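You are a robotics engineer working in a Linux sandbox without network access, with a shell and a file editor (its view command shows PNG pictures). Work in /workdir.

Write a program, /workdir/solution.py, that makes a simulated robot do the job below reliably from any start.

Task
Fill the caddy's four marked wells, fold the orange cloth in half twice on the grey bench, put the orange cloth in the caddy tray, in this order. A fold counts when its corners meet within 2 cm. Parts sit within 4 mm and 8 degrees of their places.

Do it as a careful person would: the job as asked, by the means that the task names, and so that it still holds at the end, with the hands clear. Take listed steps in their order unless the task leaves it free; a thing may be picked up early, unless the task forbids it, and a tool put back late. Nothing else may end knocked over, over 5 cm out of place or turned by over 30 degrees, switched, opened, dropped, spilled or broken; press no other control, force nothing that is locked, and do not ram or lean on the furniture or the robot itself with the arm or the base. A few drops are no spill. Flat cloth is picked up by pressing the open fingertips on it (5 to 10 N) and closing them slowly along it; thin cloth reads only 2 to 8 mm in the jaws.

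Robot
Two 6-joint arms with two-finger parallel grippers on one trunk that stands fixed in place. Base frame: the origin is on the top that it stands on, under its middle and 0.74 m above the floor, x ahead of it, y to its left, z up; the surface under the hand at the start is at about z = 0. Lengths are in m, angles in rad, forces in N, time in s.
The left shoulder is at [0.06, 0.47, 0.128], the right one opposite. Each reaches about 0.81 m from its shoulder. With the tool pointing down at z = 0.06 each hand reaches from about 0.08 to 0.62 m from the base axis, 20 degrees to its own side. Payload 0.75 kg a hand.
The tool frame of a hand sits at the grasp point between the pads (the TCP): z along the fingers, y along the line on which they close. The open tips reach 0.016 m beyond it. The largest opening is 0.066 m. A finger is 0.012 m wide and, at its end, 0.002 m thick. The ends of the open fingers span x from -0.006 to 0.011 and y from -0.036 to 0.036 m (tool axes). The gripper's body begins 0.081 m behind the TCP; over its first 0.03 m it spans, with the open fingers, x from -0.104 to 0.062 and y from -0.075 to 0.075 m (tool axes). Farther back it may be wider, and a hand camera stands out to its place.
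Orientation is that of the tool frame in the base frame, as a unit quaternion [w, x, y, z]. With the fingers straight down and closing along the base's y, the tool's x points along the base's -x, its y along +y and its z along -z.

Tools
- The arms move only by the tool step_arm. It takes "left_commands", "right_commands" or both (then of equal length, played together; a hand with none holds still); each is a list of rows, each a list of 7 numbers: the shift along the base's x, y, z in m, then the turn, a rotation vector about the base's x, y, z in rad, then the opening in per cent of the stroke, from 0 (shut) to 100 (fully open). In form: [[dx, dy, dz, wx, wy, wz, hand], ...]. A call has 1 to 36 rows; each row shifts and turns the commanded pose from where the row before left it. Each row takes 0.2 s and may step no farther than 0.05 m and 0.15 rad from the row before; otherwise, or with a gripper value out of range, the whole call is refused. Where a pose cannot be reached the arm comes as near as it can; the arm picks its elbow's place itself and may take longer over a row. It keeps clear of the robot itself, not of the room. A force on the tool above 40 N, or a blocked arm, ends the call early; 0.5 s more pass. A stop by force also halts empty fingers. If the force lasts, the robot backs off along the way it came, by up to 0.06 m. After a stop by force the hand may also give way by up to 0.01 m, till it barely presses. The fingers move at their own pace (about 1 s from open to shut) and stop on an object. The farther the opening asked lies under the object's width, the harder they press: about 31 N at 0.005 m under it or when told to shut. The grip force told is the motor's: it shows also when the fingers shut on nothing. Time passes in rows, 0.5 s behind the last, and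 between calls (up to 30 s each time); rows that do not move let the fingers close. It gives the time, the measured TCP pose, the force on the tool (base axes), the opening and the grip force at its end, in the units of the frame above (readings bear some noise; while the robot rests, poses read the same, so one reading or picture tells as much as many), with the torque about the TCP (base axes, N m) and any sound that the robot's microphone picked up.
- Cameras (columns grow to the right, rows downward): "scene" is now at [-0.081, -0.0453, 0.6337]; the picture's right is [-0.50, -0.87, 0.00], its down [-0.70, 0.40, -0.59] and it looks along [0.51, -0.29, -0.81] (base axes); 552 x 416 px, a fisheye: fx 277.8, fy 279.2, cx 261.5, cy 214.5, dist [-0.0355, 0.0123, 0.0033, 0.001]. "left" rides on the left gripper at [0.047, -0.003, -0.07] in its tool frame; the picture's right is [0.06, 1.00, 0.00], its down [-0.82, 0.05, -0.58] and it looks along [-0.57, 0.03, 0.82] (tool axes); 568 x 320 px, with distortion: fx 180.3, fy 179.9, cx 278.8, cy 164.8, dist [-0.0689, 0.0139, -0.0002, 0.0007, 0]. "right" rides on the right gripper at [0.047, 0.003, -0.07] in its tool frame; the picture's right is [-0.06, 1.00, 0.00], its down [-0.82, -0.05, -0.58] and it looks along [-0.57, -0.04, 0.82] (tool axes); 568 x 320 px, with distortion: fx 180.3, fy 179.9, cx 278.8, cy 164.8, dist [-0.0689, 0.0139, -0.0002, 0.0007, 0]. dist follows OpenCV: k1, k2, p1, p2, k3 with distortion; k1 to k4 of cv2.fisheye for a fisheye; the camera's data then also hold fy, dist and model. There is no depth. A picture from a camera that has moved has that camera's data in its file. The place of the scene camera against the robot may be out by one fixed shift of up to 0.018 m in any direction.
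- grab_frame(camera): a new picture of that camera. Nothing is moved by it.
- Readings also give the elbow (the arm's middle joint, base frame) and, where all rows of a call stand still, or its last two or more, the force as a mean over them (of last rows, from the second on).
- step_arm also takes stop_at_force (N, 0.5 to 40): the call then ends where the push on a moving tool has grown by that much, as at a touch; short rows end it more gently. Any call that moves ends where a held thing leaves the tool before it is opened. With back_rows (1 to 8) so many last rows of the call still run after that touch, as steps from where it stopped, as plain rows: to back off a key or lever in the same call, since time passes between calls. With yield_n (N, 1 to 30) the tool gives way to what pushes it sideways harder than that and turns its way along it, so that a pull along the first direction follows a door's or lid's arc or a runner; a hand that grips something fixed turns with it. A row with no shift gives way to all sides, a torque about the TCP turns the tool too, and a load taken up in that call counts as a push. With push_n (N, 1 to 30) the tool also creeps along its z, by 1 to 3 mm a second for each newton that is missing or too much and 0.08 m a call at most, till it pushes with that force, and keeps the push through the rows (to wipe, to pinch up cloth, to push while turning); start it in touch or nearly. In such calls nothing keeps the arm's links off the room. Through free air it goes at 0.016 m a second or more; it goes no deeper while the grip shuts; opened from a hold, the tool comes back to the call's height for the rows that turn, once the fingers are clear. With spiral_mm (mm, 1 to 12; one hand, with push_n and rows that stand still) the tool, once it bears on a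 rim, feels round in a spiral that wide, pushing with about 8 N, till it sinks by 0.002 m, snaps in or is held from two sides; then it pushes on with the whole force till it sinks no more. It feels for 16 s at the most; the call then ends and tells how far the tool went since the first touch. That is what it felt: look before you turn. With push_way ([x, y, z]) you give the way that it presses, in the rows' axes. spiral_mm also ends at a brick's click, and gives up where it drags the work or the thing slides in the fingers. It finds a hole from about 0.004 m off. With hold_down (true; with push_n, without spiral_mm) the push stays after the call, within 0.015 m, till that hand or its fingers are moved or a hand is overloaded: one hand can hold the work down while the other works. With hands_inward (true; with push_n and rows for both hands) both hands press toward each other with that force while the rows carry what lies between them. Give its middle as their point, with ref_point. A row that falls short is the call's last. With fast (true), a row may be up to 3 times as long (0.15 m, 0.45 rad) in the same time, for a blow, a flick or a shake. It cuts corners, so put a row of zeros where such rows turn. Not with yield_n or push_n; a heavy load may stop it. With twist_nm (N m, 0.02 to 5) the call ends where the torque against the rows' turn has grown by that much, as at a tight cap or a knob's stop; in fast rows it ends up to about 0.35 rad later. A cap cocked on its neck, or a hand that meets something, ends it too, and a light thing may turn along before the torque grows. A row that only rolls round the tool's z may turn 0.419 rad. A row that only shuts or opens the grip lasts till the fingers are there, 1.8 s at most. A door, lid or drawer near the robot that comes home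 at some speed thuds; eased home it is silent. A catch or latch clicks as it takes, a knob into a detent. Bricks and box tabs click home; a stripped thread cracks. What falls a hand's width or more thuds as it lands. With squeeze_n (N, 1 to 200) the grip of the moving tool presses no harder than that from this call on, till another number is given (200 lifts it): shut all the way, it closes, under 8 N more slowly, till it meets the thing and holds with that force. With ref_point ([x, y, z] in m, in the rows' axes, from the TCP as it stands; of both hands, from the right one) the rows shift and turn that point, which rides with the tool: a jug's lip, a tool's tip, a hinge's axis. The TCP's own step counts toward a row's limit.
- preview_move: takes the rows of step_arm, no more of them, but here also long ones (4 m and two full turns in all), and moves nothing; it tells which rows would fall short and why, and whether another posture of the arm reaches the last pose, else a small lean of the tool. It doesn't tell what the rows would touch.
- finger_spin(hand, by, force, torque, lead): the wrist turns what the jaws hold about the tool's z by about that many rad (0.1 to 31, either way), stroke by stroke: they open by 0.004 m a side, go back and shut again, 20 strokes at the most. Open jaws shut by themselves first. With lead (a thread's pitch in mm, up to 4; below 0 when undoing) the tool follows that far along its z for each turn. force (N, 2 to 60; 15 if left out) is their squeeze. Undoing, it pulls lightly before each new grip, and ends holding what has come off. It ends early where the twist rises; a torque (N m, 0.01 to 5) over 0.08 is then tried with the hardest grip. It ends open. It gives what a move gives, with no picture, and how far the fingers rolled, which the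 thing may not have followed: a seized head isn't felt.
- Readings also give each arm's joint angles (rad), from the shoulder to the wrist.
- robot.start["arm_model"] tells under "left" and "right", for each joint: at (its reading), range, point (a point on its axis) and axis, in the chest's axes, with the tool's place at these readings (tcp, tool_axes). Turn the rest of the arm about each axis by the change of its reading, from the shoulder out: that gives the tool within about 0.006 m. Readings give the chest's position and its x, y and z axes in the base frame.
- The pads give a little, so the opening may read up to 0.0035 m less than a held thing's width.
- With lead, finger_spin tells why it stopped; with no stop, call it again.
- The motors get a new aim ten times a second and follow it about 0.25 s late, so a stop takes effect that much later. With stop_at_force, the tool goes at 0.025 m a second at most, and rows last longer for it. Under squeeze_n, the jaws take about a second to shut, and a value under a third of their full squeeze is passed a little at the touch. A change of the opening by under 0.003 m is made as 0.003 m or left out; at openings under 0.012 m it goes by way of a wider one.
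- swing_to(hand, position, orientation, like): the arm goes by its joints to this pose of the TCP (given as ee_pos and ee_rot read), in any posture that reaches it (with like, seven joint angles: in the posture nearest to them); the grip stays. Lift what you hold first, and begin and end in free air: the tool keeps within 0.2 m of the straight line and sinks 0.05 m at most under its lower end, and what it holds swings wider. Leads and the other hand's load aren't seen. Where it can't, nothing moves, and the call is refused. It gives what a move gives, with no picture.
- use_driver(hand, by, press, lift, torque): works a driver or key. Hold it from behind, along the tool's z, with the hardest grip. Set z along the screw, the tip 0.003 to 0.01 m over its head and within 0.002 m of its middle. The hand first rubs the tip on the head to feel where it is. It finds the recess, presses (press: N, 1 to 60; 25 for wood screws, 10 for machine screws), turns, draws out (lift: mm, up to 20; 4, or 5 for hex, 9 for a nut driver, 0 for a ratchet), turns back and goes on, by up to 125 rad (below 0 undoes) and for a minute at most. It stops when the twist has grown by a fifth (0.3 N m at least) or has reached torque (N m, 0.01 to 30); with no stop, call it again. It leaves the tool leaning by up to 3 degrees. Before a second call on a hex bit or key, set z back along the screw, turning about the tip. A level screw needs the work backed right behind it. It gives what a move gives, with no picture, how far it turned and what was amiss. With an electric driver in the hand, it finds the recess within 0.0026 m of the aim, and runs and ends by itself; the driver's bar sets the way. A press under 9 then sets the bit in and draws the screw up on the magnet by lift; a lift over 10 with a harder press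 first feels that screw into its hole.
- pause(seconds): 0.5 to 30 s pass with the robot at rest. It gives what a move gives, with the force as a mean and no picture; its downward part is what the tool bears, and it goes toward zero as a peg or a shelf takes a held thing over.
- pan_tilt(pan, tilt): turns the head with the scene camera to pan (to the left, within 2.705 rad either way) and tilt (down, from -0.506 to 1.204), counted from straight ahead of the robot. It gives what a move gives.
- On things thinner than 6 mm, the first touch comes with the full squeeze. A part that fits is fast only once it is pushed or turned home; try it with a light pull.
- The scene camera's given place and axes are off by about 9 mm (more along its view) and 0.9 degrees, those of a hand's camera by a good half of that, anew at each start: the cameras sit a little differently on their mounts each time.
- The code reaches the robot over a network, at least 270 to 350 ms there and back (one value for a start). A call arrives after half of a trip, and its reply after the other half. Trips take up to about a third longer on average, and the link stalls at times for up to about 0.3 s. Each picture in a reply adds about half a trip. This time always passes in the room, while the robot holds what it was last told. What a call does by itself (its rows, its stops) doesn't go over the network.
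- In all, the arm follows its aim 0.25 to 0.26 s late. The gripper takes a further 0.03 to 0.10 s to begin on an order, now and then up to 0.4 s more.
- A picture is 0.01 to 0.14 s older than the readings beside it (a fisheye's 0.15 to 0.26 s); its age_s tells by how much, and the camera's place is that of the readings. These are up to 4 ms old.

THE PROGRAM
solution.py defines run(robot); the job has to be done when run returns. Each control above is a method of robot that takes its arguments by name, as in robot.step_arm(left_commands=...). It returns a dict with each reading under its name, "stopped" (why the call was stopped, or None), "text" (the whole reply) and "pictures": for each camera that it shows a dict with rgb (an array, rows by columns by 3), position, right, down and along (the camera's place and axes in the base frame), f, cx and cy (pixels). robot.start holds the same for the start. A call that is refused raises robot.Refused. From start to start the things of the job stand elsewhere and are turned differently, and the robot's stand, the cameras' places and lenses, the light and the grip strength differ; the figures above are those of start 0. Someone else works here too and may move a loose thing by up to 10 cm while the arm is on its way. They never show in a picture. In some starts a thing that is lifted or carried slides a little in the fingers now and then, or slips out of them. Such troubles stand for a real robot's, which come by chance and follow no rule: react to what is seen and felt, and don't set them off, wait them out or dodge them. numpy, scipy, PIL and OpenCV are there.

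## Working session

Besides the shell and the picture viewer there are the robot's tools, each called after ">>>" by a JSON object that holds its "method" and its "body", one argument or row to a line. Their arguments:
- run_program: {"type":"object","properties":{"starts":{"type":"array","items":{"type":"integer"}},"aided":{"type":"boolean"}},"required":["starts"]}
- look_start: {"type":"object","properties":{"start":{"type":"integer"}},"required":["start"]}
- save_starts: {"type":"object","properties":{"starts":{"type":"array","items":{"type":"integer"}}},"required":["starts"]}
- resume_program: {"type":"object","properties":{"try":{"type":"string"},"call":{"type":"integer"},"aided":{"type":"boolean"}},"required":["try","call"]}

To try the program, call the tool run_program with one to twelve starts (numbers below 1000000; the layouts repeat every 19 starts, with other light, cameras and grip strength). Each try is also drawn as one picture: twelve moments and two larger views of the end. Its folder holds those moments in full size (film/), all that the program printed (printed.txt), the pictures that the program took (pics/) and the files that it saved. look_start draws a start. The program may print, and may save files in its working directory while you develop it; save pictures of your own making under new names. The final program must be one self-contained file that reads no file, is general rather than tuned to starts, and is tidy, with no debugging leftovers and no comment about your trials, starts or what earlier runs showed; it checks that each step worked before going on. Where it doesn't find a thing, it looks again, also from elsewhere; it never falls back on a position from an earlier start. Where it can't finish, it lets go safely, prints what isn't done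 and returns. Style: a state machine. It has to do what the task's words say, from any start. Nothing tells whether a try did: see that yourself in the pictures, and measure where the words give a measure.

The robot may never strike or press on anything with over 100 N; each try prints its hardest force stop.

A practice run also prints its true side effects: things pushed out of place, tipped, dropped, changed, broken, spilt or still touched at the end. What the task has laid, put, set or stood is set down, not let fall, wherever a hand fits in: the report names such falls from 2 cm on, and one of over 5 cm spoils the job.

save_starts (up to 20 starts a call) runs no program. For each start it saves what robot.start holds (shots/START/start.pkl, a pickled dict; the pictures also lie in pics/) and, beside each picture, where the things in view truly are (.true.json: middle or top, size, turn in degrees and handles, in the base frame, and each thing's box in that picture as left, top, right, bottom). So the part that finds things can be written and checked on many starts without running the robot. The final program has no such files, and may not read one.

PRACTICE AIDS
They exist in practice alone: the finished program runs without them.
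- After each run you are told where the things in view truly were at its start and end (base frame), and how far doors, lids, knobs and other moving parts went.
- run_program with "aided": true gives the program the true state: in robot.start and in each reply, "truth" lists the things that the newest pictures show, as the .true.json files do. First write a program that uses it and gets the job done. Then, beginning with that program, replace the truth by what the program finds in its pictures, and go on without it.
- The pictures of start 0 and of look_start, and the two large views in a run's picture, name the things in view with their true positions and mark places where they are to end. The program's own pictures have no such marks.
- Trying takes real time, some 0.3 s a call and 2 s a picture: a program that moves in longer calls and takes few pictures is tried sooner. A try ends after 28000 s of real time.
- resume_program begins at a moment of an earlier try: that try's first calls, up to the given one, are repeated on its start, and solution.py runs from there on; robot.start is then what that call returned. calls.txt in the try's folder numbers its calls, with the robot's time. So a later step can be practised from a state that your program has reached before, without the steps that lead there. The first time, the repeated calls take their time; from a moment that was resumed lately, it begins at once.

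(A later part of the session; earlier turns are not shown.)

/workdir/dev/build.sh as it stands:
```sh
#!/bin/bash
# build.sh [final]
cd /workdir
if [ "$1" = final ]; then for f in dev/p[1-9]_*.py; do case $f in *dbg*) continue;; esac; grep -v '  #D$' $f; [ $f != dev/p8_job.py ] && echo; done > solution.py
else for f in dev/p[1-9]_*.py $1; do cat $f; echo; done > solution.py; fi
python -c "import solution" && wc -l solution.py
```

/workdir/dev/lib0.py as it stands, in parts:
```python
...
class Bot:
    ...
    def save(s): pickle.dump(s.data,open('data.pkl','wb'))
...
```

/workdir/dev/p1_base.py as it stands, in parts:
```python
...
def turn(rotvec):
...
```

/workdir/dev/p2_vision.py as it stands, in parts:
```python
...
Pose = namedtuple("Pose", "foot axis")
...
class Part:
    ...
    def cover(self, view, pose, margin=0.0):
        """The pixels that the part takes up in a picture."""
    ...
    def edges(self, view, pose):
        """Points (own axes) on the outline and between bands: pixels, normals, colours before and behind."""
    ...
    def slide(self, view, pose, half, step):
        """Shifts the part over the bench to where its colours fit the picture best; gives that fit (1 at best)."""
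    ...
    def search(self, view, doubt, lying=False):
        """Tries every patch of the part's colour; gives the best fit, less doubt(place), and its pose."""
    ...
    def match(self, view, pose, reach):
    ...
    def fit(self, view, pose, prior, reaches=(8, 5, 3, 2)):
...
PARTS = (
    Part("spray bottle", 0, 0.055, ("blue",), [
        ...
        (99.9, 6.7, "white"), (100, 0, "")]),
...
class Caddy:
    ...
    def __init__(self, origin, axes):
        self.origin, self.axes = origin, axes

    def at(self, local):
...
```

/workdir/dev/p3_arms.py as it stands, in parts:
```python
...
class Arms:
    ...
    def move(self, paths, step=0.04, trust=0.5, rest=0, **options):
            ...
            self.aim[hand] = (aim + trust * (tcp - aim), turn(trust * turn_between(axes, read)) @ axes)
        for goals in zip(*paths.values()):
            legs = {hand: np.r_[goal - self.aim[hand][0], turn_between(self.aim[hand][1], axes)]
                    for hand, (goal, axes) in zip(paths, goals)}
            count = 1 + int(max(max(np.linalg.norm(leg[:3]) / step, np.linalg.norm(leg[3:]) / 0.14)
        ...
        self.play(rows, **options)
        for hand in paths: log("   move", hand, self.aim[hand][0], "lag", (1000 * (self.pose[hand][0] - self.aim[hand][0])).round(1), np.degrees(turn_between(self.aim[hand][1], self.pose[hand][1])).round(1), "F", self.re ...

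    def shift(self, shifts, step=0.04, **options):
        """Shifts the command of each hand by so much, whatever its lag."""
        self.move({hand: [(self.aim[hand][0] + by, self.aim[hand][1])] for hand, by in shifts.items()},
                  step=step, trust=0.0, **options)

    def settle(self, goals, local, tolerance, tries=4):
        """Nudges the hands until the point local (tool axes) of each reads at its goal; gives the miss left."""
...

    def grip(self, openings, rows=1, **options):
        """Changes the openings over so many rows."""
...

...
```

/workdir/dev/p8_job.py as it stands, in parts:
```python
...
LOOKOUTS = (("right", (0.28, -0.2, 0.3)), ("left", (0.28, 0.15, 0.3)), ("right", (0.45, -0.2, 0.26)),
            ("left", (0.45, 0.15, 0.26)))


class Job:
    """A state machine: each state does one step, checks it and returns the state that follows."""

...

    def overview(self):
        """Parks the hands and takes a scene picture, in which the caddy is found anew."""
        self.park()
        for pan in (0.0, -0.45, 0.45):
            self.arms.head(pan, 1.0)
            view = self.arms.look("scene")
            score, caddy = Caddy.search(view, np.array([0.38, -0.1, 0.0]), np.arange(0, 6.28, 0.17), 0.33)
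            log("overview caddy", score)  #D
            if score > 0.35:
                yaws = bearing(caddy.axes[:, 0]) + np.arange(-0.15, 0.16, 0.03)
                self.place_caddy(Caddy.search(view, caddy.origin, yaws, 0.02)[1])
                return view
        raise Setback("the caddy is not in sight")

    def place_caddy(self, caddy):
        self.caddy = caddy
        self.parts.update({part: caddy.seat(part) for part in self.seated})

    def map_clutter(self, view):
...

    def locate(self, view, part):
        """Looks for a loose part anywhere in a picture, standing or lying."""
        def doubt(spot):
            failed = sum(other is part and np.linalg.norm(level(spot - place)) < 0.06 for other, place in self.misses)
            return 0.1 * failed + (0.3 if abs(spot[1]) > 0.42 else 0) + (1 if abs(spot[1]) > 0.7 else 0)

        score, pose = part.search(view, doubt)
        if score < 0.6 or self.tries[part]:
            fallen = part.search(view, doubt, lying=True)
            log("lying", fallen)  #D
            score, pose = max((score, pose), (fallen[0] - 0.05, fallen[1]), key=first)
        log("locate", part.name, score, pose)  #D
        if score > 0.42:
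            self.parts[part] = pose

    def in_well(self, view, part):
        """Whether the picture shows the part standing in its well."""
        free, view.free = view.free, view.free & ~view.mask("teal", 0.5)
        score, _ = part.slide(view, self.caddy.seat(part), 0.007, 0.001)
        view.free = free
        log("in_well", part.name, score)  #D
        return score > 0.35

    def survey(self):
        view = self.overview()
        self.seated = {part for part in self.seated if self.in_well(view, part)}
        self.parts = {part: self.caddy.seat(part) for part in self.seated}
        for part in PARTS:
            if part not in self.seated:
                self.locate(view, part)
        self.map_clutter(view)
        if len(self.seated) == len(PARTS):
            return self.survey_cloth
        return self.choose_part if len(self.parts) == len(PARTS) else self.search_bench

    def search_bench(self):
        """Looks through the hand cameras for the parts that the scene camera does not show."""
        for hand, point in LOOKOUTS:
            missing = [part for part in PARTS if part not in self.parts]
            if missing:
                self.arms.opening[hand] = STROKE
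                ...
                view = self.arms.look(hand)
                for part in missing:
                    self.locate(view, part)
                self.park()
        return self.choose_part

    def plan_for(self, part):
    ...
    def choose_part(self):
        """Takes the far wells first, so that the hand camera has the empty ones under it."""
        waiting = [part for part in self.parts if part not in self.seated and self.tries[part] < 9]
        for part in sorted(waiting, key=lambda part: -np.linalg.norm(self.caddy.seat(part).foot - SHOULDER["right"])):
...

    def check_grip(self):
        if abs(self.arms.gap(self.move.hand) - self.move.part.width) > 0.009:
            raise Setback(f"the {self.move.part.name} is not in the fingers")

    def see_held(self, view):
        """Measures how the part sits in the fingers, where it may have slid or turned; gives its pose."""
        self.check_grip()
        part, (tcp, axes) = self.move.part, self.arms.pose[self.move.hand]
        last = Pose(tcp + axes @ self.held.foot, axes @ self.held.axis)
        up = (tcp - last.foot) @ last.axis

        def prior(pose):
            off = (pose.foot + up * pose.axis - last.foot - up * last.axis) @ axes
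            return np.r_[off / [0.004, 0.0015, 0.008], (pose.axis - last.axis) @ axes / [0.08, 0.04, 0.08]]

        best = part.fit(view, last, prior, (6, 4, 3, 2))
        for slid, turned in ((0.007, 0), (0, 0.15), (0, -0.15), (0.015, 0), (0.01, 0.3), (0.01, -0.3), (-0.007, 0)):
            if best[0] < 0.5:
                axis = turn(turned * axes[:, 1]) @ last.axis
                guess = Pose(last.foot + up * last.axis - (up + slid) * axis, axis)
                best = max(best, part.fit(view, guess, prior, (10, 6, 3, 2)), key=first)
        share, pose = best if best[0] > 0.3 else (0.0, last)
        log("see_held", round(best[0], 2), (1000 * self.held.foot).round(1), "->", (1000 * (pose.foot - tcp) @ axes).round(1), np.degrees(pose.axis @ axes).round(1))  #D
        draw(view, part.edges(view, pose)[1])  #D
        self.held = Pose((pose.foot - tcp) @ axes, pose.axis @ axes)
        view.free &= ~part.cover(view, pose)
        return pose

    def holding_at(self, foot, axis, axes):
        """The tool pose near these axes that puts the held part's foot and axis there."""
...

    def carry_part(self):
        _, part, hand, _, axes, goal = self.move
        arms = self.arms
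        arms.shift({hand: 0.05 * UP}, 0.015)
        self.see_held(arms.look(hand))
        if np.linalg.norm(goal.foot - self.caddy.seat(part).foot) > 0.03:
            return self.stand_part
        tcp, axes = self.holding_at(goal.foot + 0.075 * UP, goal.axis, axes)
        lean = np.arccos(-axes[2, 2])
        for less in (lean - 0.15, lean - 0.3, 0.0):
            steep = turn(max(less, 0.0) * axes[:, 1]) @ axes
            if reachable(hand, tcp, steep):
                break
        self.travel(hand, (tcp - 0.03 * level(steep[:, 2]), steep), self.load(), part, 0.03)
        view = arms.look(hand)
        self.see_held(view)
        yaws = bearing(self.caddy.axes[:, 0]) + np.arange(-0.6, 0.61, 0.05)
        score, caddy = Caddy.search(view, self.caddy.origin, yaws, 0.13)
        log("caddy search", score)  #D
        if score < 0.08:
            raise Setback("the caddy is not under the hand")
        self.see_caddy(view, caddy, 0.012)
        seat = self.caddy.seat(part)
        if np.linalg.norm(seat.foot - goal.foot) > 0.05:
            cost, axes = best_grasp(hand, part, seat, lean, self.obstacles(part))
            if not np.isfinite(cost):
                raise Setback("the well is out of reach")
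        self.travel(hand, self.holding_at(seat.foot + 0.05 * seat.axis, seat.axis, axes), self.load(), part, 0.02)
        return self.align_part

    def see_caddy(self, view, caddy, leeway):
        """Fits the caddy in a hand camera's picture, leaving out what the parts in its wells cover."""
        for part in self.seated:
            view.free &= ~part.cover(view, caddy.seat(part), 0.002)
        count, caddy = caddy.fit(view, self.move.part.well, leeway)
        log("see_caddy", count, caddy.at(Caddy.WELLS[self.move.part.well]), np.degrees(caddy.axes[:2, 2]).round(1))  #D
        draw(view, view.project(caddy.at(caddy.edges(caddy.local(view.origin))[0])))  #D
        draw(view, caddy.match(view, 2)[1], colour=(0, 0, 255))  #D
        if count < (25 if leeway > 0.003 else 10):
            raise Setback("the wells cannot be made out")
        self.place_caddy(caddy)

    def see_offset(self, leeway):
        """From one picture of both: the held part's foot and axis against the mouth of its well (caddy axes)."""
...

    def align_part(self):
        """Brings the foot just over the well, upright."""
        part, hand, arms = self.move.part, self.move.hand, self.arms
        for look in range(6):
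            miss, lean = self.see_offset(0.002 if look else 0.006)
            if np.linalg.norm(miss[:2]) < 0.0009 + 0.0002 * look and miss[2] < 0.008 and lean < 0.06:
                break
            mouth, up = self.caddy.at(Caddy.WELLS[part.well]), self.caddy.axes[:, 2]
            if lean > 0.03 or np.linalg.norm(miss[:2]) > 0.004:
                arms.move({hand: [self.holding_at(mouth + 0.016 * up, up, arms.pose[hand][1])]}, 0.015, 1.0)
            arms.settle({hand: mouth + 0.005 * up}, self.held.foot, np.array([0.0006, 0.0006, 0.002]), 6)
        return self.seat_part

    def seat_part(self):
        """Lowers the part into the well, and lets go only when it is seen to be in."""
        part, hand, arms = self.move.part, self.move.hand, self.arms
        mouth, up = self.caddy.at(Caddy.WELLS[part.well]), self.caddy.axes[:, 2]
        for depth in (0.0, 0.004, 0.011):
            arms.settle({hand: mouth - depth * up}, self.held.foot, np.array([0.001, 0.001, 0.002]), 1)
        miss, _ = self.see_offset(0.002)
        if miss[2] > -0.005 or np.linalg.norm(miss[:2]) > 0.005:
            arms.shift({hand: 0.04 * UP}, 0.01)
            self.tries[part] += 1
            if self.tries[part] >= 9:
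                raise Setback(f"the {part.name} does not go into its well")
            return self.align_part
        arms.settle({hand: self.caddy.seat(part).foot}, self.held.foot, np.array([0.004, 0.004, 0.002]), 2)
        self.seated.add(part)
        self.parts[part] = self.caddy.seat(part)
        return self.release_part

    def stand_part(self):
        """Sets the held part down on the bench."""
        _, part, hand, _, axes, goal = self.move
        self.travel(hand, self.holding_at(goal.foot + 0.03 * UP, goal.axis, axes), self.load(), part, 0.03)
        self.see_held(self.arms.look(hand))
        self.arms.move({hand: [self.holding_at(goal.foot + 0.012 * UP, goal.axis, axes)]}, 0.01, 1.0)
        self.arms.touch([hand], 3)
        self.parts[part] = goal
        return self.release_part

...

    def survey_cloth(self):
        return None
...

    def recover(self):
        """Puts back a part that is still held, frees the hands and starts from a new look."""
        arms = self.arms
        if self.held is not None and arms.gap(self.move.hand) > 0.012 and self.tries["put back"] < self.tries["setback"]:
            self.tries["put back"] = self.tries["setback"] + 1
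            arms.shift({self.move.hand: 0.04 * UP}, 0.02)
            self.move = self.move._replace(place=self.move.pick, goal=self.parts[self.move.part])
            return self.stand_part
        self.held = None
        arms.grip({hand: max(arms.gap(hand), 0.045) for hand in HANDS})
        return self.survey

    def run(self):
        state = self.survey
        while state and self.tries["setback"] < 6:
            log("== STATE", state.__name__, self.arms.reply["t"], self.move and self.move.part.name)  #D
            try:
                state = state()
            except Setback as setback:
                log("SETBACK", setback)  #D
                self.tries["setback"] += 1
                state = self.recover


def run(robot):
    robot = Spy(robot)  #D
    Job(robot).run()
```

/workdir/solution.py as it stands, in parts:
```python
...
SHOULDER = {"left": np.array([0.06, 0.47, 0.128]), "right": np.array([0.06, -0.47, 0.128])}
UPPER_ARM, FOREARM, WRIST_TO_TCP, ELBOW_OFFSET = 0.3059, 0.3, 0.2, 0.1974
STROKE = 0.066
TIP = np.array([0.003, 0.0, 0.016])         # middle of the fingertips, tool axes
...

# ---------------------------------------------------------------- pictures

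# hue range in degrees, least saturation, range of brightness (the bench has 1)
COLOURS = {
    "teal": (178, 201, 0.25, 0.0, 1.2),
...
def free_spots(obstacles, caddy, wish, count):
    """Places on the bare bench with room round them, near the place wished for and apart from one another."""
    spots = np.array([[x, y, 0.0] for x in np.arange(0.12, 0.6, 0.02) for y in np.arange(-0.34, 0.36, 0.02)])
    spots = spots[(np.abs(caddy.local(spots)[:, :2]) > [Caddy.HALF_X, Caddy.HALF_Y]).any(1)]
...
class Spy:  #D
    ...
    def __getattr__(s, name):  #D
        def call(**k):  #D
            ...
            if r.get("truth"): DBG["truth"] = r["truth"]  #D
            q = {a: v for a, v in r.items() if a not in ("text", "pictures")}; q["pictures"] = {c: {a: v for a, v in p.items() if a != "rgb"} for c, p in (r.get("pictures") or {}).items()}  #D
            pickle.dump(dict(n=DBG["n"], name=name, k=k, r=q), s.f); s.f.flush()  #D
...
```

```bash
cd /workdir; cat > tmp/j1.py <<'E'
exec(open('/workdir/tmp/ld.py').read())
import pickle,re
st=pickle.load(open('shots/0/start.pkl','rb'))
def calls(run):
    f=open(f'runs/{run}/data.pkl','rb'); out=[]
    while True:
        try: out.append(pickle.load(f))
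        except EOFError: return out
J6=[0,1,3,4,5,6]
def jac(hand,q):
    m=st['arm_model'][hand]; R=np.eye(3); t=np.zeros(3); ax=[];pt=[]
    for j in J6:
        a=R@np.array(m['axis'][j]); p=R@np.array(m['point'][j])+t
        ax.append(a);pt.append(p)
        Q=turn(a*(q[j]-m['at'][j])); R=Q@R; t=Q@(t-p)+p
    tcp=R@np.array(m['tcp'])+t
    return np.array([np.r_[np.cross(a,tcp-p),a] for a,p in zip(ax,pt)]).T
if __name__=='__main__':
  out=[]
  for s in (7,10,1,15,12,11):
    c=calls(f'010_start{s}'); hand='right'
    aims={}
    for l in open(f'runs/010_start{s}/log.txt'):
        m=re.match(r'#(\d+)    move right \[(.*?)\] lag \[(.*?)\] \[(.*?)\]',l)
        if m: aims[int(m[1])]=np.r_[np.array(m[3].split(),float)/1000,np.radians(np.array(m[4].split(),float))]
    prev=None
    for d in c:
        if hand+'_joint angles' not in d['r']: continue
        q=np.array(d['r'][hand+'_joint angles']); pos=np.array(d['r'][hand+'_ee_pos']); R=q2m(d['r'][hand+'_ee_rot'])
        if d['n'] in aims and prev is not None:
            J=jac(hand,q); e=np.linalg.solve(J,-aims[d['n']]); dq=(q-prev)[J6]
            rows=np.array(d['k'][hand+'_commands']); last=np.linalg.solve(J,rows[-1,:6])
            out.append(np.r_[s,d['n'],e,dq,last,q[J6],len(rows)])
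        prev=q
  out=np.array(out); np.save('tmp/lag.npy',out)
  np.set_printoptions(precision=1,suppress=True,linewidth=200)
  for r in out[(out[:,0]==11)&(out[:,1]>84)&(out[:,1]<121)]: print(int(r[1]),'lag',1000*r[2:8],'dq',1000*r[8:14],'cmd',1000*r[14:20]*r[-1])
E
python3 tmp/j1.py
```

```text
85 lag [ 5.6 -2.5 -8.3 -2.2 -2.5  4.4] dq [ 0.  0. -2. -1.  0.  1.] cmd [-3.5 -0.3 -0.2  0.6  1.1 -3.7]
86 lag [ 3.6 -2.1 -9.9 -2.5  1.5  3.2] dq [ 0.  0. -1.  0.  0.  0.] cmd [-2.2 -0.6 -0.4  0.3  1.4 -2.1]
87 lag [  2.3  -3.6 -10.3  -2.5   3.5   2.3] dq [-1.  2.  0.  0.  0. -1.] cmd [-2.1 -1.5  1.2  0.3  0.6 -2.2]
89 lag [ 0.9 -9.1  0.5  1.3 -1.  -1.6] dq [-2.  0. -2.  0.  0. -4.] cmd [-3.1 -4.5  7.5  0.9 -2.3 -4. ]
90 lag [  3.1 -12.2   5.5   1.2  -3.2   0.3] dq [-2.  0.  0.  0.  0.  0.] cmd [ 1.4 -3.1  5.3  0.  -2.5  0.9]
91 lag [  5.5 -15.3  10.1   0.9  -5.1   2.5] dq [ 0.  0.  2.  0. -2.  0.] cmd [ 2.2 -3.1  5.  -0.2 -2.3  1.9]
92 lag [  9.7 -18.3   6.2  -2.4  -4.3   8.4] dq [ 0.  0.  8.  1. -3.  0.] cmd [ 2.3 -3.2  4.8 -0.2 -2.   2. ]
93 lag [  9.2 -17.9  -3.5  -3.6   4.9  10. ] dq [2. 0. 0. 0. 0. 2.] cmd [ 2.9  0.8 -9.9 -1.7  8.3  5.3]
94 lag [  8.1 -17.3 -10.9  -3.7   3.1   8.6] dq [ 2.  0. -1. -1. 10.  3.] cmd [-0.5  0.2 -9.3 -1.1  9.   1.6]
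96 lag [  3.3 -14.5  -8.7  -1.9   2.5   4.7] dq [  0.  -2. -13.   0.   9.   0.] cmd [-3.6  2.3 -8.8 -0.2  7.  -2.3]
97 lag [  0.2 -13.2  -5.2  -0.5  -1.3  -1.6] dq [0. 0. 0. 0. 0. 0.] cmd [-3.3  1.6  2.   1.  -2.9 -4.3]
98 lag [  1.8 -11.   -2.3   2.3  -3.7  -1.6] dq [-6.  0.  0.  0.  0. -5.] cmd [-3.   1.1  3.7  1.1 -4.2 -4.3]
99 lag [  6.7 -10.9   3.5  -2.4  -3.7   5.4] dq [ 0.  0.  0.  0. -7.  0.] cmd [ 2.9 -0.1  6.3  0.2 -6.6  1.7]
100 lag [  9.6 -15.    3.4   0.3  -1.7   5.9] dq [  0.   0.  13.   0. -12.   0.] cmd [ 3.3 -4.4 13.7  0.6 -9.8  1.3]
101 lag [  7.2 -18.6   1.8   0.2   1.1   5.7] dq [6. 0. 1. 0. 0. 4.] cmd [ 4.5 -3.  -2.5 -1.5  4.6  6.1]
103 lag [  2.2 -21.1   0.4  -0.6   4.4   1.5] dq [1. 0. 0. 0. 5. 1.] cmd [-4.9 -4.5  2.   0.5  3.4 -4.6]
104 lag [  0.8 -21.   -5.6   1.2   0.9  -1.3] dq [-3.  0.  0.  0.  9. -1.] cmd [-4.1  0.8 -8.  -0.2  7.8 -2.7]
105 lag [  3.7 -13.4 -12.6  -2.5   1.8   3.3] dq [ -4.   0. -12.   0.   9.   0.] cmd [ -0.8   7.3 -18.   -1.2  10.6   1.7]
106 lag [  4.5  -7.7 -10.8  -2.5  -0.7   1.9] dq [ 0. -2. -5.  0.  0.  0.] cmd [ 1.3  5.8 -3.7  0.  -2.2  0.9]
107 lag [ 6.4 -5.4 -2.5 -2.1 -2.8  3.3] dq [ 0.  0.  0.  0. -6.  0.] cmd [ 0.9  1.7  8.1  1.1 -9.8 -1.3]
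108 lag [ 7.8 -9.6  5.2  1.2 -5.7  1.1] dq [  0.   0.  10.   0. -14.  -2.] cmd [  2.   -3.6  18.1   1.5 -14.6  -1.3]
110 lag [  8.7 -16.8   6.2   2.1  -7.1   1.3] dq [ 0.  0. 14.  0. -8.  0.] cmd [ 2.2 -7.2 13.6  0.4 -6.6  0.8]
111 lag [  8.  -16.1  -9.5  -2.8   1.2   4.2] dq [6. 0. 2. 0. 5. 5.] cmd [  2.6   0.6 -13.4  -2.1  12.1   5.8]
112 lag [  3.6  -9.8 -13.5  -2.2   5.3   3.8] dq [  0.   0. -19.   0.  17.   2.] cmd [ -2.6   5.3 -22.7  -1.7  17.6   1.3]
113 lag [ 2.3 -8.4 -9.3 -2.1 -0.9 -0.6] dq [-2.  0. -2.  0.  0.  0.] cmd [-4.2  2.2  2.4  1.3 -3.8 -5.6]
114 lag [ 2.8 -6.9 -3.6 -0.1 -6.7 -1.9] dq [-2.  0.  0.  0.  0. -4.] cmd [-1.7  2.   3.5  1.  -5.1 -3.1]
115 lag [ 2.7 -5.5  2.6  2.7 -6.  -6.6] dq [ 0.  0.  0.  0. -8.  0.] cmd [ 1.1  0.4  7.4  0.8 -7.8 -0.7]
116 lag [ 5.8 -5.2  5.5  1.5 -4.9 -2.8] dq [  0.   0.  23.   1. -28.  -5.] cmd [  1.7   1.8  24.5   3.2 -26.1  -4.5]
117 lag [ 4.7 -3.4  5.8 -0.7 -3.7 -1. ] dq [  4.   0.  16.   4. -20.   0.] cmd [  3.2   2.   15.6   1.9 -17.8  -0.9]
118 lag [ 2.1  0.4  7.5  0.6 -2.4 -4. ] dq [  1.   6.  14.   3. -24.  -9.] cmd [ -1.9   9.   16.3   4.3 -24.4  -8.6]
120 lag [ 0.5  2.   7.1 -0.1  2.   0.9] dq [ -1.  19.  27.   9. -49. -17.] cmd [ -1.6  19.2  27.1   8.6 -44.9 -14.7]
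```

```bash
cd /workdir/runs; grep -H "STOP\|SETBACK" 010_start{1,15,7,10,11,12,3}/log.txt 009*/log.txt | cut -c1-170; for s in 1 15; do echo; echo $s; grep "plan\|OFFSET\|in_well\|see_part" 010_start$s/log.txt | sed 's/np.float64//g; s/array//g; s/Pose(foot=//; s/, axis.*//' | cut -c1-80 | awk '{printf "%s | ", $0} END {print ""}'; done
```

```text
010_start7/log.txt:#163 SETBACK the spray bottle is not in the fingers
010_start7/log.txt:#166 SETBACK the spray bottle is not in the fingers
010_start11/log.txt:#252 SETBACK the wells cannot be made out
010_start11/log.txt:#290 SETBACK the wells cannot be made out
010_start11/log.txt:#370 STOP stopped in row 2 (right hand): the force on the tool passed its limit at 42 N (the readings are from after the stop); the commanded pose is 
010_start11/log.txt:#370 SETBACK stopped in row 2 (right hand): the force on the tool passed its limit at 42 N (the readings are from after the stop); the commanded pose 
010_start11/log.txt:#389 SETBACK the caddy is not under the hand
010_start12/log.txt:#17 SETBACK the caddy is not under the hand
010_start12/log.txt:#40 SETBACK the caddy is not under the hand
010_start12/log.txt:#286 SETBACK the wells cannot be made out
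010_start12/log.txt:#310 STOP stopped in row 5 (right hand): the held thing left the tool; the commanded pose is now the measured one
010_start12/log.txt:#310 SETBACK stopped in row 5 (right hand): the held thing left the tool; the commanded pose is now the measured one
010_start12/log.txt:#325 SETBACK the wells cannot be made out
010_start12/log.txt:#347 SETBACK the wells cannot be made out
010_start3/log.txt:#68 SETBACK the wells cannot be made out
010_start3/log.txt:#93 SETBACK the wells cannot be made out
010_start3/log.txt:#178 SETBACK the caddy is not under the hand
010_start3/log.txt:#202 SETBACK the caddy is not under the hand
009_start0/log.txt:#99 SETBACK the wells cannot be made out
009_start1/log.txt:#300 SETBACK the caddy is not under the hand
009_start15/log.txt:#15 SETBACK the caddy is not under the hand
009_start8/log.txt:#127 SETBACK the wells cannot be made out

1
#3 plan spray bottle 1.164171634373226 right ([ 0.4583, -0.144 ,  0.004 ]) | #5 see_part spray bottle ((0.76875), ([ 0.5031, -0.0762,  0.0019]) | #7 see_part spray bottle ((0.7834394904458599), ([ 0.5044, -0.0769,  0.0013]) | #16 OFFSET [-0.6 -0.1 27.7] [-0.7 -0.5] | #23 OFFSET [-0.4 -1.2  3.7] [ 0.4 -1.6] | #30 OFFSET [ 1.  -0.   2.4] [ 0.1 -1.6] | #34 OFFSET [  0.5   0.  -11.3] [ 0.4 -1.7] | #40 in_well spray bottle 0.6357137477688879 | #40 plan lens brush 2.5401803066180157 right ([ 0.4577, -0.193 ,  0.004 ]) | #42 see_part lens brush ((0.635036496350365), ([0.1619, 0.0719, 0.0037]) | #44 see_part lens brush ((0.7313432835820896), ([0.1634, 0.073 , 0.002 ]) | #53 OFFSET [-3.1 -0.7 33.7] [0.9 0.5] | #59 OFFSET [ 1.5 -0.2  3.7] [-0.5  0.6] | #66 OFFSET [0.1 0.4 4.3] [-0.8  0.7] | #70 OFFSET [  0.    0.8 -11.1] [-0.6  0.1] | #76 in_well lens brush 0.28869509405045085 | #76 in_well spray bottle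 0.6962136626645837 | #85 plan lens brush 2.1348367169810833 right ([ 0.4577, -0.193 ,  0.004 ]) | #87 see_part lens brush ((0.3382352941176471), ([ 0.4251, -0.1891,  0.0071]) | #90 in_well spray bottle 0.6957188725934893 | #99 plan lens brush 2.1203973156456364 right ([ 0.4577, -0.193 ,  0.004 ]) | #101 see_part lens brush ((0.17687074829931973), ([ 0.4061, -0.1195,  0.012 ]) | #104 in_well spray bottle 0.645122929441176 | #113 plan lens brush 2.134837429714523 right ([ 0.4577, -0.193 ,  0.004 ]) | #115 see_part lens brush ((0.36231884057971014), ([ 0.4252, -0.1887,  0.0071]) | #118 in_well spray bottle 0.7042096862657082 | #127 plan lens brush 2.134836534645819 right ([ 0.4577, -0.193 ,  0.004 ]) | #129 see_part lens brush ((0.35036496350364965), ([ 0.4249, -0.1887,  0.0069]) | #132 in_well spray bottle 0.750862471213879 | #144 plan lens brush 25.396625062525025 left ([ 0.16, -0.1 ,  0.  ]) | #146 see_part lens brush (0.0, None) | #149 in_well spray bottle 0.7333438896683205 | #161 plan swab tube 1.3209358159187423 right ([ 0.4571, -0.2391,  0.004 ]) | #163 see_part swab tube ((0.7741935483870968), ([0.3639, 0.0141, 0.0067]) | #165 see_part swab tube ((0.8487394957983193), ([0.3627, 0.0176, 0.0038]) | #174 OFFSET [-0.1 -2.  24.3] [-1.9 -0.2] | #182 OFFSET [ 0.7 -1.8  3.5] [ 0.8 -1. ] | #186 OFFSET [0.3 0.5 5.4] [ 0.6 -1. ] | #190 OFFSET [ -0.3  -1.4 -11.3] [ 1.  -0.3] | #196 in_well swab tube 0.9454673900616936 | #196 in_well spray bottle 0.7071417261273639 | #208 plan air duster 0.45041379442990165 right ([ 0.4535, -0.2913,  0.004 ]) | #210 see_part air duster ((0.7329192546583851), ([ 0.1781, -0.0119,  0.0006]) | #212 see_part air duster ((0.8012422360248447), ([ 0.1795, -0.0117,  0.0008]) | #221 OFFSET [-1.7 -2.  29.9] [ 0.3 -0.3] | #224 OFFSET [-0.5  0.5  5.1] [ 0.3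 -0.4] | #228 OFFSET [ -0.3   0.2 -10.9] [ 0.2 -0.4] | #234 in_well swab tube 0.9482707541968238 | #234 in_well air duster 0.5895420006709581 | #234 in_well spray bottle 0.746749646598191 | #246 plan lens brush 28.215891466905738 left ([ 0.26, -0.04,  0.  ]) | #248 see_part lens brush (0.0, None) | #251 in_well swab tube 0.942639056884638 | #251 in_well air duster 0.5984347850169575 | #251 in_well spray bottle 0.7012699197098985 | 

15
#3 plan spray bottle 0.920121045258516 right ([ 0.4838, -0.1587,  0.004 ]) | #5 see_part spray bottle ((0.6510067114093959), ([ 0.3936, -0.1004,  0.0021]) | #7 see_part spray bottle ((0.6291390728476821), ([ 0.3938, -0.0998,  0.0011]) | #16 OFFSET [ 0.3 -1.7 15.2] [-0.7  1. ] | #23 OFFSET [0.5 0.4 4.2] [-0.2  0. ] | #27 OFFSET [ -0.3  -0.6 -12.3] [-0.7  1.2] | #33 in_well spray bottle 0.659597716469276 | #33 plan lens brush 2.2492144778259253 right ([ 0.493 , -0.2069,  0.004 ]) | #35 see_part lens brush ((0.5590551181102362), ([ 0.1816, -0.2626,  0.0045]) | #37 see_part lens brush ((0.6304347826086957), ([ 0.1811, -0.2627,  0.0031]) | #46 OFFSET [-2.5 -0.8 24.8] [0.3 0.5] | #53 OFFSET [-0.   0.2  5.3] [0.2 0.7] | #57 OFFSET [-1.3  4.2  0.4] [ 0.8 -1.4] | #59 OFFSET [ 1.7 -2.3 14.1] [-0.7  0.6] | #66 OFFSET [-1.4  0.1  6. ] [-0.4 -0.1] | #68 OFFSET [-1.1  0.6  5.8] [-0.4 -0.2] | #72 OFFSET [  0.1   0.7 -10.9] [-0.3 -0.7] | #78 in_well lens brush 0.2818641216918096 | #78 in_well spray bottle 0.6786758665242212 | #81 plan lens brush 4.523420178728953 right ([ 0.493 , -0.2069,  0.004 ]) | #83 see_part lens brush (0.0, None) | #86 in_well spray bottle 0.7367645587514153 | #98 plan lens brush 19.120000000000008 left ([ 0.26, -0.02,  0.  ]) | #100 see_part lens brush (0.0, None) | #103 in_well spray bottle 0.6992965682371299 | #115 plan lens brush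 22.120000000000008 left ([ 0.26, -0.02,  0.  ]) | #117 see_part lens brush (0.0, None) | #120 in_well spray bottle 0.6926013057870507 | #132 plan lens brush 25.120000000000008 left ([ 0.24, -0.02,  0.  ]) | #134 see_part lens brush (0.0, None) | #137 in_well spray bottle 0.6501882661192976 | #149 plan swab tube 2.2912124158932743 right ([ 0.5016, -0.2522,  0.004 ]) | #151 see_part swab tube ((0.6938775510204082), ([ 0.2158, -0.1248,  0.0029]) | #153 see_part swab tube ((0.780952380952381), ([ 0.2155, -0.1246,  0.0018]) | #162 OFFSET [-0.6 -2.1 16.6] [-0.3  1.1] | #169 OFFSET [ 0.3 -0.2  4.4] [0.1 0.1] | #173 OFFSET [ -1.   -0.4 -13.7] [0.1 1. ] | #179 in_well swab tube 0.9629315609225791 | #179 in_well spray bottle 0.6762407539207441 | #191 plan air duster 0.6526204133248441 right ([ 0.5113, -0.3035,  0.004 ]) | #193 see_part air duster ((0.572289156626506), ([ 0.2072, -0.1894,  0.0003]) | #195 see_part air duster ((0.6666666666666666), ([ 0.2063, -0.1889,  0.0003]) | #204 OFFSET [-2.3 -0.9 25.6] [0.3 0. ] | #207 OFFSET [-0.9  0.3  4.2] [ 0.2 -0.2] | #211 OFFSET [  0.2   0.9 -11. ] [ 0.1 -0.2] | #217 in_well swab tube 0.907012566875671 | #217 in_well air duster 0.5764203270756295 | #217 in_well spray bottle 0.615473803116 | #217 plan lens brush inf None None | 
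```

```bash
cd /workdir/runs; sed -n '/^#15[5-9] == STATE grip/,/^#171/p' 010_start7/log.txt | cut -c1-170 | sed 's/np.float64//g; s/array//g' | grep -v "settle\|offsets" | head -30; echo; sed -n '/^#30[2-9] == STATE grip/,/^#311/p' 010_start12/log.txt | cut -c1-170 | grep -v "settle\|offsets"
```

```text
(no output)
```

```bash
cd /workdir/runs; grep "^#15[5-9] \|^#16[0-9] " 010_start7/log.txt | cut -c1-170 | sed 's/np.float64//g; s/array//g' | grep -v "settle\|offsets" | head -30; echo; grep "^#30[5-9] \|^#310 " 010_start12/log.txt | cut -c1-170 | grep -v "settle\|offsets"
```

```text
#155    move right [ 0.2662 -0.0949  0.0583] lag [-0.9 -1.8 -0.7] [-0.2  0.1 -0.3] F [1.5, 0.7, 3.9] 0.0529 0.0
#156    move right [ 0.2671 -0.0931  0.059 ] lag [-2.1 -3.9 -3.6] [-0.4  0.3 -0.3] F [-1.8, -5.2, 0.5] 0.0529 0.1
#157    move right [ 0.2684 -0.091   0.0619] lag [-2.5 -4.8 -4.4] [-0.4  0.3 -0.3] F [-5.0, -7.9, -1.1] 0.0529 0.1
#158    grip right 0.037 0.1 [ 0.266  -0.0955  0.0575] [-2.9, -4.4, 0.6]
#159    grip right 0.0325 33.2 [ 0.2661 -0.0954  0.0575] [-0.7, -2.7, 0.8]
#159 == STATE carry_part 230.5 spray bottle
#160    move right [ 0.2684 -0.091   0.1119] lag [ -2.   -4.1 -15.6] [-1.9  1.  -0.3] F [1.6, 1.6, -5.8] 0.0338 0.2
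#161 see_held 0.4 [ 7.  -0.  54.1] -> [ 5.2  1.5 41.3] [ -5.4  -1.6 -57. ]
#162    move right [ 0.4345 -0.2223  0.1206] lag [-0.5 -0.   6.8] [ 0.8  0.2 -0.3] F [0.5, 0.0, 3.5] 0.0199 32.8
#163 SETBACK the spray bottle is not in the fingers
#163 == STATE recover 236.5 spray bottle
#164    move right [ 0.4345 -0.2223  0.1606] lag [-0.8  0.2 -9.1] [0.  1.5 0.1] F [1.4, 0.4, -6.3] 0.0199 33.1
#164 == STATE stand_part 238.4 spray bottle
#165    move right [ 0.2658 -0.0967  0.0746] lag [ 4.3  6.8 29.5] [ 2.8 -2.5  0. ] F [1.9, 3.8, 27.4] 0.013 32.8
#166 SETBACK the spray bottle is not in the fingers
#166 == STATE recover 241.5 spray bottle
#167    grip left 0.0468 0.0 [0.2173 0.498  0.2661] [-0.6, -1.2, -0.8]
#167    grip right 0.0454 1.3 [ 0.2608 -0.0857  0.0998] [-1.4, 2.8, 19.9]
#167 == STATE survey 243.6 spray bottle
#168    move right [ 0.25 -0.47  0.25] lag [ 3.8 -1.6 -5.3] [-0.7  1.3 -0.1] F [-0.4, -0.3, -5.1] 0.0449 0.0

#305    move right [0.2933 0.0895 0.0701] lag [ 0.9 -3.2 -5.4] [-0.5  0.1 -0.1] F [-4.2, -11.2, -0.3] 0.056 0.0
#306    grip right 0.04 0.0 [0.2946 0.0865 0.0646] [-3.8, -10.7, 0.1]
#307    grip right 0.0361 20.7 [0.2944 0.0877 0.0651] [0.3, -2.1, 1.5]
#307 == STATE carry_part 517.4 air duster
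#308    move right [0.2933 0.0895 0.1201] lag [  0.8  -2.9 -26.5] [-2.   0.8 -0.3] F [0.5, 1.9, -7.8] 0.0361 21.3
#309 see_held 0.74 [37.2  0.  49.3] -> [36.   3.1 49.2] [-31.4  -3.2 -47.8]
#310 STOP stopped in row 5 (right hand): the held thing left the tool; the commanded pose is now the measured one
#310 SETBACK stopped in row 5 (right hand): the held thing left the tool; the commanded pose is now the measured one
#310 == STATE recover 522.0 air duster
```

```bash
cd /workdir; cat > tmp/j2.py <<'E'
import numpy as np
np.set_printoptions(precision=1,suppress=True,linewidth=200)
o=np.load('tmp/lag.npy')
for s in (7,10,1,15,12,11):
    r=o[o[:,0]==s]; line=[]
    for j in range(6):
        e,dq,l=r[:,2+j],r[:,8+j],r[:,14+j]
        small=np.abs(dq)<0.05
        p=e[(dq>0.003)&(l>0)&small]; m=e[(dq<-0.003)&(l<0)&small]
        line.append(f"{1000*np.median(m):5.1f}..{1000*np.median(p):5.1f}(±{1000*np.std(p):.1f})")
    print(s,*line)
E
python3 tmp/j2.py 2>/dev/null
```

```text
7  -4.5..  3.0(±2.5) -26.6..  4.4(±6.5) -13.4..  5.7(±6.6)  -7.7.. -5.3(±4.3)  -6.4..  6.3(±5.5)   4.8..  4.2(±5.1)
10  -0.4..  4.9(±1.8) -32.6..  0.0(±6.9) -15.6..  4.2(±3.8)  -0.0..  5.6(±5.0)  -2.0..  8.4(±0.9)  -2.3..  2.2(±3.2)
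1  -2.1.. -0.4(±0.3) -31.6.. 15.1(±10.5)  -9.7..  0.4(±10.3)   2.6.. -4.3(±6.1) -11.6.. -4.4(±12.7)  -3.5.. -3.2(±3.8)
15  -0.8..  2.6(±1.8) -25.0..  3.3(±5.7)  -8.1..  2.0(±6.2) -14.4.. -5.6(±5.0)  -6.7.. -2.1(±0.9)   1.8..  8.8(±0.9)
12  -3.5..  1.8(±2.1) -24.8..  5.8(±14.0) -10.9..  7.2(±7.7)  -2.3..  5.4(±5.8)  -5.3..  7.0(±5.0)  -3.7..  3.1(±6.4)
11  -1.0..  0.4(±5.8) -15.9.. 11.6(±10.1) -12.3..  9.1(±17.0)   1.0..  0.3(±12.6)  -6.0..  3.1(±14.5)  -2.2..  1.0(±6.5)
```

```bash
cd /workdir; python3 - <<'E'
import re
def sub(f,a,b):
    s=open(f).read(); assert s.count(a)==1,(f,a,s.count(a)); open(f,'w').write(s.replace(a,b))
p1,p2,p3,p4,p7,p8=[f'dev/{n}.py' for n in('p1_base','p2_vision','p3_arms','p4_parts','p7_dbg','p8_job')]
sub(p1,'''UPPER_ARM, FOREARM, WRIST_TO_TCP, ELBOW_OFFSET = 0.3059, 0.3, 0.2, 0.1974
''','''UPPER_ARM, FOREARM, WRIST_TO_TCP = 0.3059, 0.3, 0.2
SLACK = np.array([0.015, 0.045, 0.03, 0.012, 0.018, 0.016])     # more than friction lets each joint trail by
''')
sub(p1,'''

# ---------------------------------------------------------------- pictures
''','''

def within_reach(hand, point, axes):
    """The pose, with the fingers leant outward as far as the arm needs to get to the point."""
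    out = point - SHOULDER[hand]
    for _ in range(30):
        if np.linalg.norm(out - WRIST_TO_TCP * axes[:, 2]) > 0.592:
            axes = turn(0.04 * np.cross(axes[:, 2], unit(out))) @ axes
    return point, axes


# ---------------------------------------------------------------- pictures
''')
sub(p3,'''        for goals in zip(*paths.values()):
            legs =''','''        for goals in zip(*paths.values()):
            goals = [within_reach(hand, *goal) for hand, goal in zip(paths, goals)]
            legs =''')
sub(p3,'''self.gap(hand), self.squeeze(hand))  #D

    def shift(''','''self.gap(hand), self.squeeze(hand))  #D
        if any(np.linalg.norm(self.aim[hand][0] - self.pose[hand][0]) > 0.05 for hand in paths):
            log(self.reply["text"])  #D
            self.aim.update({hand: self.pose[hand] for hand in paths})
            raise Setback("the arm fell short of its aim")

    def shift(''')
s=open(p3).read()
a=s.index('    def settle('); b=s.index('    def grip(')
s=s[:a]+'''    def jacobian(self, hand):
        """The shift and turn of the tool (rows) for a turn of each joint (columns)."""
        (tcp, axes), elbow = self.pose[hand], np.array(self.reply[hand + "_elbow"])
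        wrist = tcp - WRIST_TO_TCP * axes[:, 2]
        fore, across = unit(wrist - elbow), way(outward(hand, wrist) + np.pi / 2)
        joints = ((UP, SHOULDER[hand]), (across, SHOULDER[hand]), (across, elbow),
                  (fore, wrist), (unit(np.cross(fore, axes[:, 2])), wrist), (axes[:, 2], wrist))
        return np.array([np.r_[np.cross(axis, tcp - point), axis] for axis, point in joints]).T

    def run_up(self, hand, by):
        """Poses to the command shifted by so much, with each joint arriving the way it turns when the tool sinks."""
        jacobian, (aim, axes) = self.jacobian(hand), self.aim[hand]
        sides = np.sign(np.linalg.lstsq(jacobian, np.r_[-UP, 0, 0, 0], rcond=None)[0] + [0.2, 9, 0, 0.1, 0, 0.1])
        back = -jacobian @ (sides * SLACK)
        return [(aim + by + back[:3], turn(back[3:]) @ axes)] * 2 + [(aim + by, axes)]

    def settle(self, goals, local, tolerance, tries=3, run_up=False):
        """Nudges the hands until the point local (tool axes) of each reads at its goal.

        A run-up takes the play out of the joints, so that the hand can go on straight down from there."""
        for attempt in range(tries):
            misses = {hand: goal - self.point(hand, local) for hand, goal in goals.items()}
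            log("   settle", [(1000 * m).round(1) for m in misses.values()])  #D
            if all(np.linalg.norm(miss / tolerance) < 1 for miss in misses.values()) and (attempt or not run_up):
                return
            misses = {hand: miss * min(1, 0.02 / np.linalg.norm(miss)) for hand, miss in misses.items()}
            if run_up:
                self.move({hand: self.run_up(hand, miss) for hand, miss in misses.items()}, 0.014, 0.0)
            else:
                self.shift(misses, 0.008)

'''+s[b:]
open(p3,'w').write(s)
sub(p4,'np.arange(0.12, 0.6, 0.02)','np.arange(0.16, 0.6, 0.02)')
sub(p7,'if a not in ("text", "pictures")','if a != "pictures"')
E
python3 - <<'E'
import re
s=open('/workdir/dev/p8_job.py').read()
def rep(a,b):
    global s
    assert s.count(a)==1,(a,s.count(a)); s=s.replace(a,b)
def between(a,b,new):
    global s
    i=s.index(a); j=s.index(b,i); s=s[:i]+new+s[j:]
between('    def overview(','    def place_caddy','''    def overview(self):
        """Parks the hands and takes a scene picture, in which the caddy is found anew."""
        self.park()
        for pan in (0.0, -0.45, 0.45):
            self.arms.head(pan, 1.0)
            view = self.arms.look("scene")
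            if self.seated:
                middle, yaws, spread = self.caddy.origin, self.caddy.yaw + np.arange(-0.6, 0.61, 0.15), 0.16
            else:
                middle, yaws, spread = np.array([0.38, -0.1, 0.0]), np.arange(0, 6.28, 0.17), 0.33
            score, caddy = Caddy.search(view, middle, yaws, spread)
            log("overview caddy", score)  #D
            if score > 0.3:
                self.place_caddy(Caddy.search(view, caddy.origin, caddy.yaw + np.arange(-0.15, 0.16, 0.03), 0.02)[1])
                return view
        raise Setback("the caddy is not in sight")

''')
between('    def locate(','    def search_bench','''    def locate(self, view, part):
        """Looks for a part anywhere in a picture but in its well, standing or lying; gives the fit and its pose."""
        def doubt(spot):
            failed = sum(other is part and np.linalg.norm(level(spot - place)) < 0.08 for other, place in self.misses)
            return 0.15 * failed + (0.3 if abs(spot[1]) > 0.42 else 0) + (1 if abs(spot[1]) > 0.7 else 0)

        free = view.free
        view.free = free & ~np.any([other.cover(view, self.caddy.seat(other), 0.006) for other in self.seated] + [~free], 0)
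        score, pose = part.search(view, doubt)
        if score < 0.6 or self.tries[part]:
            fallen = part.search(view, doubt, lying=True)
            log("lying", fallen)  #D
            score, pose = max((score, pose), (fallen[0] - 0.05, fallen[1]), key=first)
        view.free = free
        log("locate", part.name, score, pose)  #D
        return score, pose

    def in_well(self, view, part):
        """How well the picture fits the part standing in its well."""
        free, view.free = view.free, view.free & ~view.mask("teal", 0.5)
        score, _ = part.slide(view, self.caddy.seat(part), 0.007, 0.001)
        view.free = free
        log("in_well", part.name, score)  #D
        return score

    def survey(self):
        """Finds the caddy and the parts. One that was seated may be hidden; it counts unless it is seen elsewhere."""
        view = self.overview()
        self.parts = {}
        for part in PARTS:
            inside = self.in_well(view, part)
            if part in self.seated and inside > 0.2:
                continue
            score, pose = self.locate(view, part)
            if score > (0.65 if part in self.seated else 0.35):
                self.seated.discard(part)
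                self.parts[part] = pose
            elif inside > 0.15 and part not in self.seated:
                self.parts[part] = self.caddy.seat(part)
        self.place_caddy(self.caddy)
        self.map_clutter(view)
        if len(self.seated) == len(PARTS):
            return self.survey_cloth
        return self.choose_part if len(self.parts) == len(PARTS) else self.search_bench

''')
rep('''                for part in missing:
                    self.locate(view, part)
''','''                for part in missing:
                    score, pose = self.locate(view, part)
                    if score > 0.3:
                        self.parts[part] = pose
''')
between('    def check_grip(','    def holding_at','''    def check_grip(self):
        if self.arms.gap(self.move.hand) < 0.008:
            raise Setback(f"the {self.move.part.name} is not in the fingers")

    def see_held(self, view):
        """Measures how the part sits in the fingers, where it may have slid or turned; gives its pose."""
        self.check_grip()
        part, (tcp, axes) = self.move.part, self.arms.pose[self.move.hand]
        last = Pose(tcp + axes @ self.held.foot, axes @ self.held.axis)
        up = (tcp - last.foot) @ last.axis
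        best = (0.0, last)
        for slid, turned in [(0.0, 0.0)] + SLIDES:
            if best[0] < (0.5 if abs(slid) + abs(turned) < 0.02 else 0.42):
                axis = turn(turned * axes[:, 1]) @ last.axis
                guess = Pose(last.foot + up * last.axis - (up + slid) * axis, axis)

                def prior(pose):
                    off = pose.foot - guess.foot + (up + slid) * (pose.axis - axis)
                    return np.r_[off @ axes / [0.004, 0.0015, 0.008], (pose.axis - axis) @ axes / [0.08, 0.04, 0.08]]

                best = max(best, part.fit(view, guess, prior, (8, 5, 3, 2)), key=first)
        pose = best[1] if best[0] > 0.25 else last
        log("see_held", round(best[0], 2), (1000 * self.held.foot).round(1), "->", (1000 * (pose.foot - tcp) @ axes).round(1), np.degrees(pose.axis @ axes).round(1))  #D
        draw(view, part.edges(view, pose)[1])  #D
        self.held = Pose((pose.foot - tcp) @ axes, pose.axis @ axes)
        view.free &= ~part.cover(view, pose)
        return pose

''')
between('    def carry_part(','    def see_offset','''    def carry_part(self):
        """Lifts the part, finds the caddy through the hand's camera and takes the part over its well."""
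        _, part, hand, _, axes, goal = self.move
        arms = self.arms
        arms.shift({hand: 0.05 * UP}, 0.015)
        self.see_held(arms.look(hand))
        if np.linalg.norm(goal.foot - self.caddy.seat(part).foot) > 0.001:
            return self.stand_part
        tcp, axes = self.holding_at(goal.foot + 0.08 * UP, goal.axis, axes)
        lean = np.arccos(-axes[2, 2])
        steep = turn(max(lean - 0.1, 0.0) * axes[:, 1]) @ axes
        while np.linalg.norm(tcp - WRIST_TO_TCP * steep[:, 2] - SHOULDER[hand]) > 0.575:
            tcp = tcp - 0.01 * way(outward(hand, tcp))
        self.travel(hand, (tcp, steep), self.load(), part, 0.03)
        view = arms.look(hand)
        self.see_held(view)
        score, caddy = Caddy.search(view, self.caddy.origin, self.caddy.yaw + np.arange(-0.6, 0.61, 0.05), 0.13)
        log("caddy search", score)  #D
        if score < 0.06:
            raise Setback("the caddy is not under the hand")
        self.see_caddy(view, caddy, 0.012)
        seat = self.caddy.seat(part)
        if np.linalg.norm(seat.foot - goal.foot) > 0.05:
            cost, axes = best_grasp(hand, part, seat, lean, self.obstacles(part))
            if not np.isfinite(cost):
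                raise Setback("the well is out of reach")
        self.travel(hand, self.holding_at(seat.foot + 0.05 * seat.axis, seat.axis, axes), self.load(), part, 0.02)
        return self.align_part

    def see_caddy(self, view, guess, leeway):
        """Fits the caddy in a hand camera's picture, leaving out what the parts in its wells cover."""
        for part in self.seated:
            view.free &= ~part.cover(view, guess.seat(part), 0.002)
        well = self.move.part.well
        count, caddy = guess.fit(view, well, leeway)
        for shift in np.vstack([0.007 * ring(6), 0.015 * ring(10)]) if count < 35 and leeway > 0.003 else ():
            count, caddy = max((count, caddy), Caddy(guess.origin + shift, guess.axes).fit(view, well, leeway), key=first)
        log("see_caddy", count, caddy.at(Caddy.WELLS[self.move.part.well]), np.degrees(caddy.axes[:2, 2]).round(1))  #D
        draw(view, view.project(caddy.at(caddy.edges(caddy.local(view.origin))[0])))  #D
        draw(view, caddy.match(view, 2)[1], colour=(0, 0, 255))  #D
        if count < (22 if leeway > 0.003 else 10):
            raise Setback("the wells cannot be made out")
        self.place_caddy(caddy)

''')
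between('    def align_part(','    def survey_cloth','''    def align_part(self):
        """Brings the foot just over the well, upright."""
        part, hand, arms = self.move.part, self.move.hand, self.arms
        for look in range(6):
            miss, lean = self.see_offset(0.002 if look else 0.006)
            if look and np.linalg.norm(miss[:2]) < 0.0008 + 0.0002 * look and 0.001 < miss[2] < 0.009 and lean < 0.06:
                break
            mouth, up = self.caddy.at(Caddy.WELLS[part.well]), self.caddy.axes[:, 2]
            if lean > 0.03 or np.linalg.norm(miss[:2]) > 0.008:
                arms.move({hand: [self.holding_at(mouth + 0.018 * up, up, arms.pose[hand][1])]}, 0.015, 1.0)
            arms.settle({hand: mouth + 0.005 * up}, self.held.foot, np.array([0.0006, 0.0006, 0.002]), run_up=True)
        return self.seat_part

    def seat_part(self):
        """Lowers the part into the well, and lets go only when it is seen to be in."""
        part, hand, arms = self.move.part, self.move.hand, self.arms
        up = self.caddy.axes[:, 2]
        arms.shift({hand: -0.016 * up}, 0.003)
        miss, _ = self.see_offset(0.002)
        if miss[2] > -0.004 or np.linalg.norm(miss[:2]) > 0.005:
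            arms.shift({hand: 0.04 * UP}, 0.01)
            self.tries[part] += 1
            if self.tries[part] >= PART_TRIES:
                raise Setback(f"the {part.name} does not go into its well")
            return self.align_part
        arms.shift({hand: -(Caddy.TOP - Caddy.FLOOR + miss[2] + 0.001) * up}, 0.004)
        self.seated.add(part)
        self.parts[part] = self.caddy.seat(part)
        return self.release_part

    def stand_part(self):
        """Sets the held part down on the bench."""
        _, part, hand, _, axes, goal = self.move
        self.travel(hand, self.holding_at(goal.foot + 0.035 * UP, goal.axis, axes), self.load(), part, 0.03)
        self.see_held(self.arms.look(hand))
        self.arms.move({hand: [self.holding_at(goal.foot + 0.012 * UP, goal.axis, axes)]}, 0.01, 1.0)
        self.arms.touch([hand], 3)
        self.parts[part] = goal
        return self.release_part

    def release_part(self):
        hand, arms = self.move.hand, self.arms
        self.held = None
        arms.grip({hand: self.move.part.width + 0.014}, 3)
        arms.shift({hand: 0.09 * UP}, 0.02)
        return self.survey

''')
between('    def recover(','def run(robot)','''    def recover(self):
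        """Puts back a part that is still held, frees the hands and starts from a new look."""
        arms = self.arms
        if self.held is not None and arms.gap(self.move.hand) > 0.008:
            if self.move.goal is self.parts[self.move.part]:
                return self.lower_part
            self.move = self.move._replace(place=self.move.pick, goal=self.parts[self.move.part])
            arms.shift({self.move.hand: 0.04 * UP}, 0.02)
            return self.stand_part
        self.held = None
        arms.grip({hand: max(arms.gap(hand), 0.045) for hand in HANDS})
        return self.survey

    def lower_part(self):
        """The last resort for a held part: straight down until it rests."""
        self.held = None
        self.arms.touch([self.move.hand], 3)
        return self.release_part

    def run(self):
        state = self.survey
        while state and self.tries["setback"] < 12:
            log("== STATE", state.__name__, self.arms.reply["t"], self.move and self.move.part.name)  #D
            try:
                state = state()
            except Setback as setback:
                log("SETBACK", setback)  #D
                self.tries["setback"] += 1
                state = self.recover


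''')
rep('self.tries[part] < 9]','self.tries[part] < PART_TRIES]')
rep('''            ("left", (0.45, 0.15, 0.26)))
''','''            ("left", (0.45, 0.15, 0.26)))
SLIDES = [(slid, turned) for turned in (0.0, 0.2, -0.2, 0.45, -0.45)        # how a part may have moved in the fingers
          for slid in (0.007, 0.014, 0.021, 0.028, 0.035, 0.042, 0.0, -0.007)]
PART_TRIES = 12
''')
open('/workdir/dev/p8_job.py','w').write(s)
s=open('/workdir/dev/p2_vision.py').read()
rep('''        self.origin, self.axes = origin, axes
''','''        self.origin, self.axes, self.yaw = origin, axes, bearing(axes[:, 0])
''')
open('/workdir/dev/p2_vision.py','w').write(s)
E
sed -i 's/for _ in range(4):\n            before/XX/' dev/p3_arms.py; dev/build.sh; python3 -c "import ast;ast.parse(open('solution.py').read())"
```

```text
1255 solution.py
```

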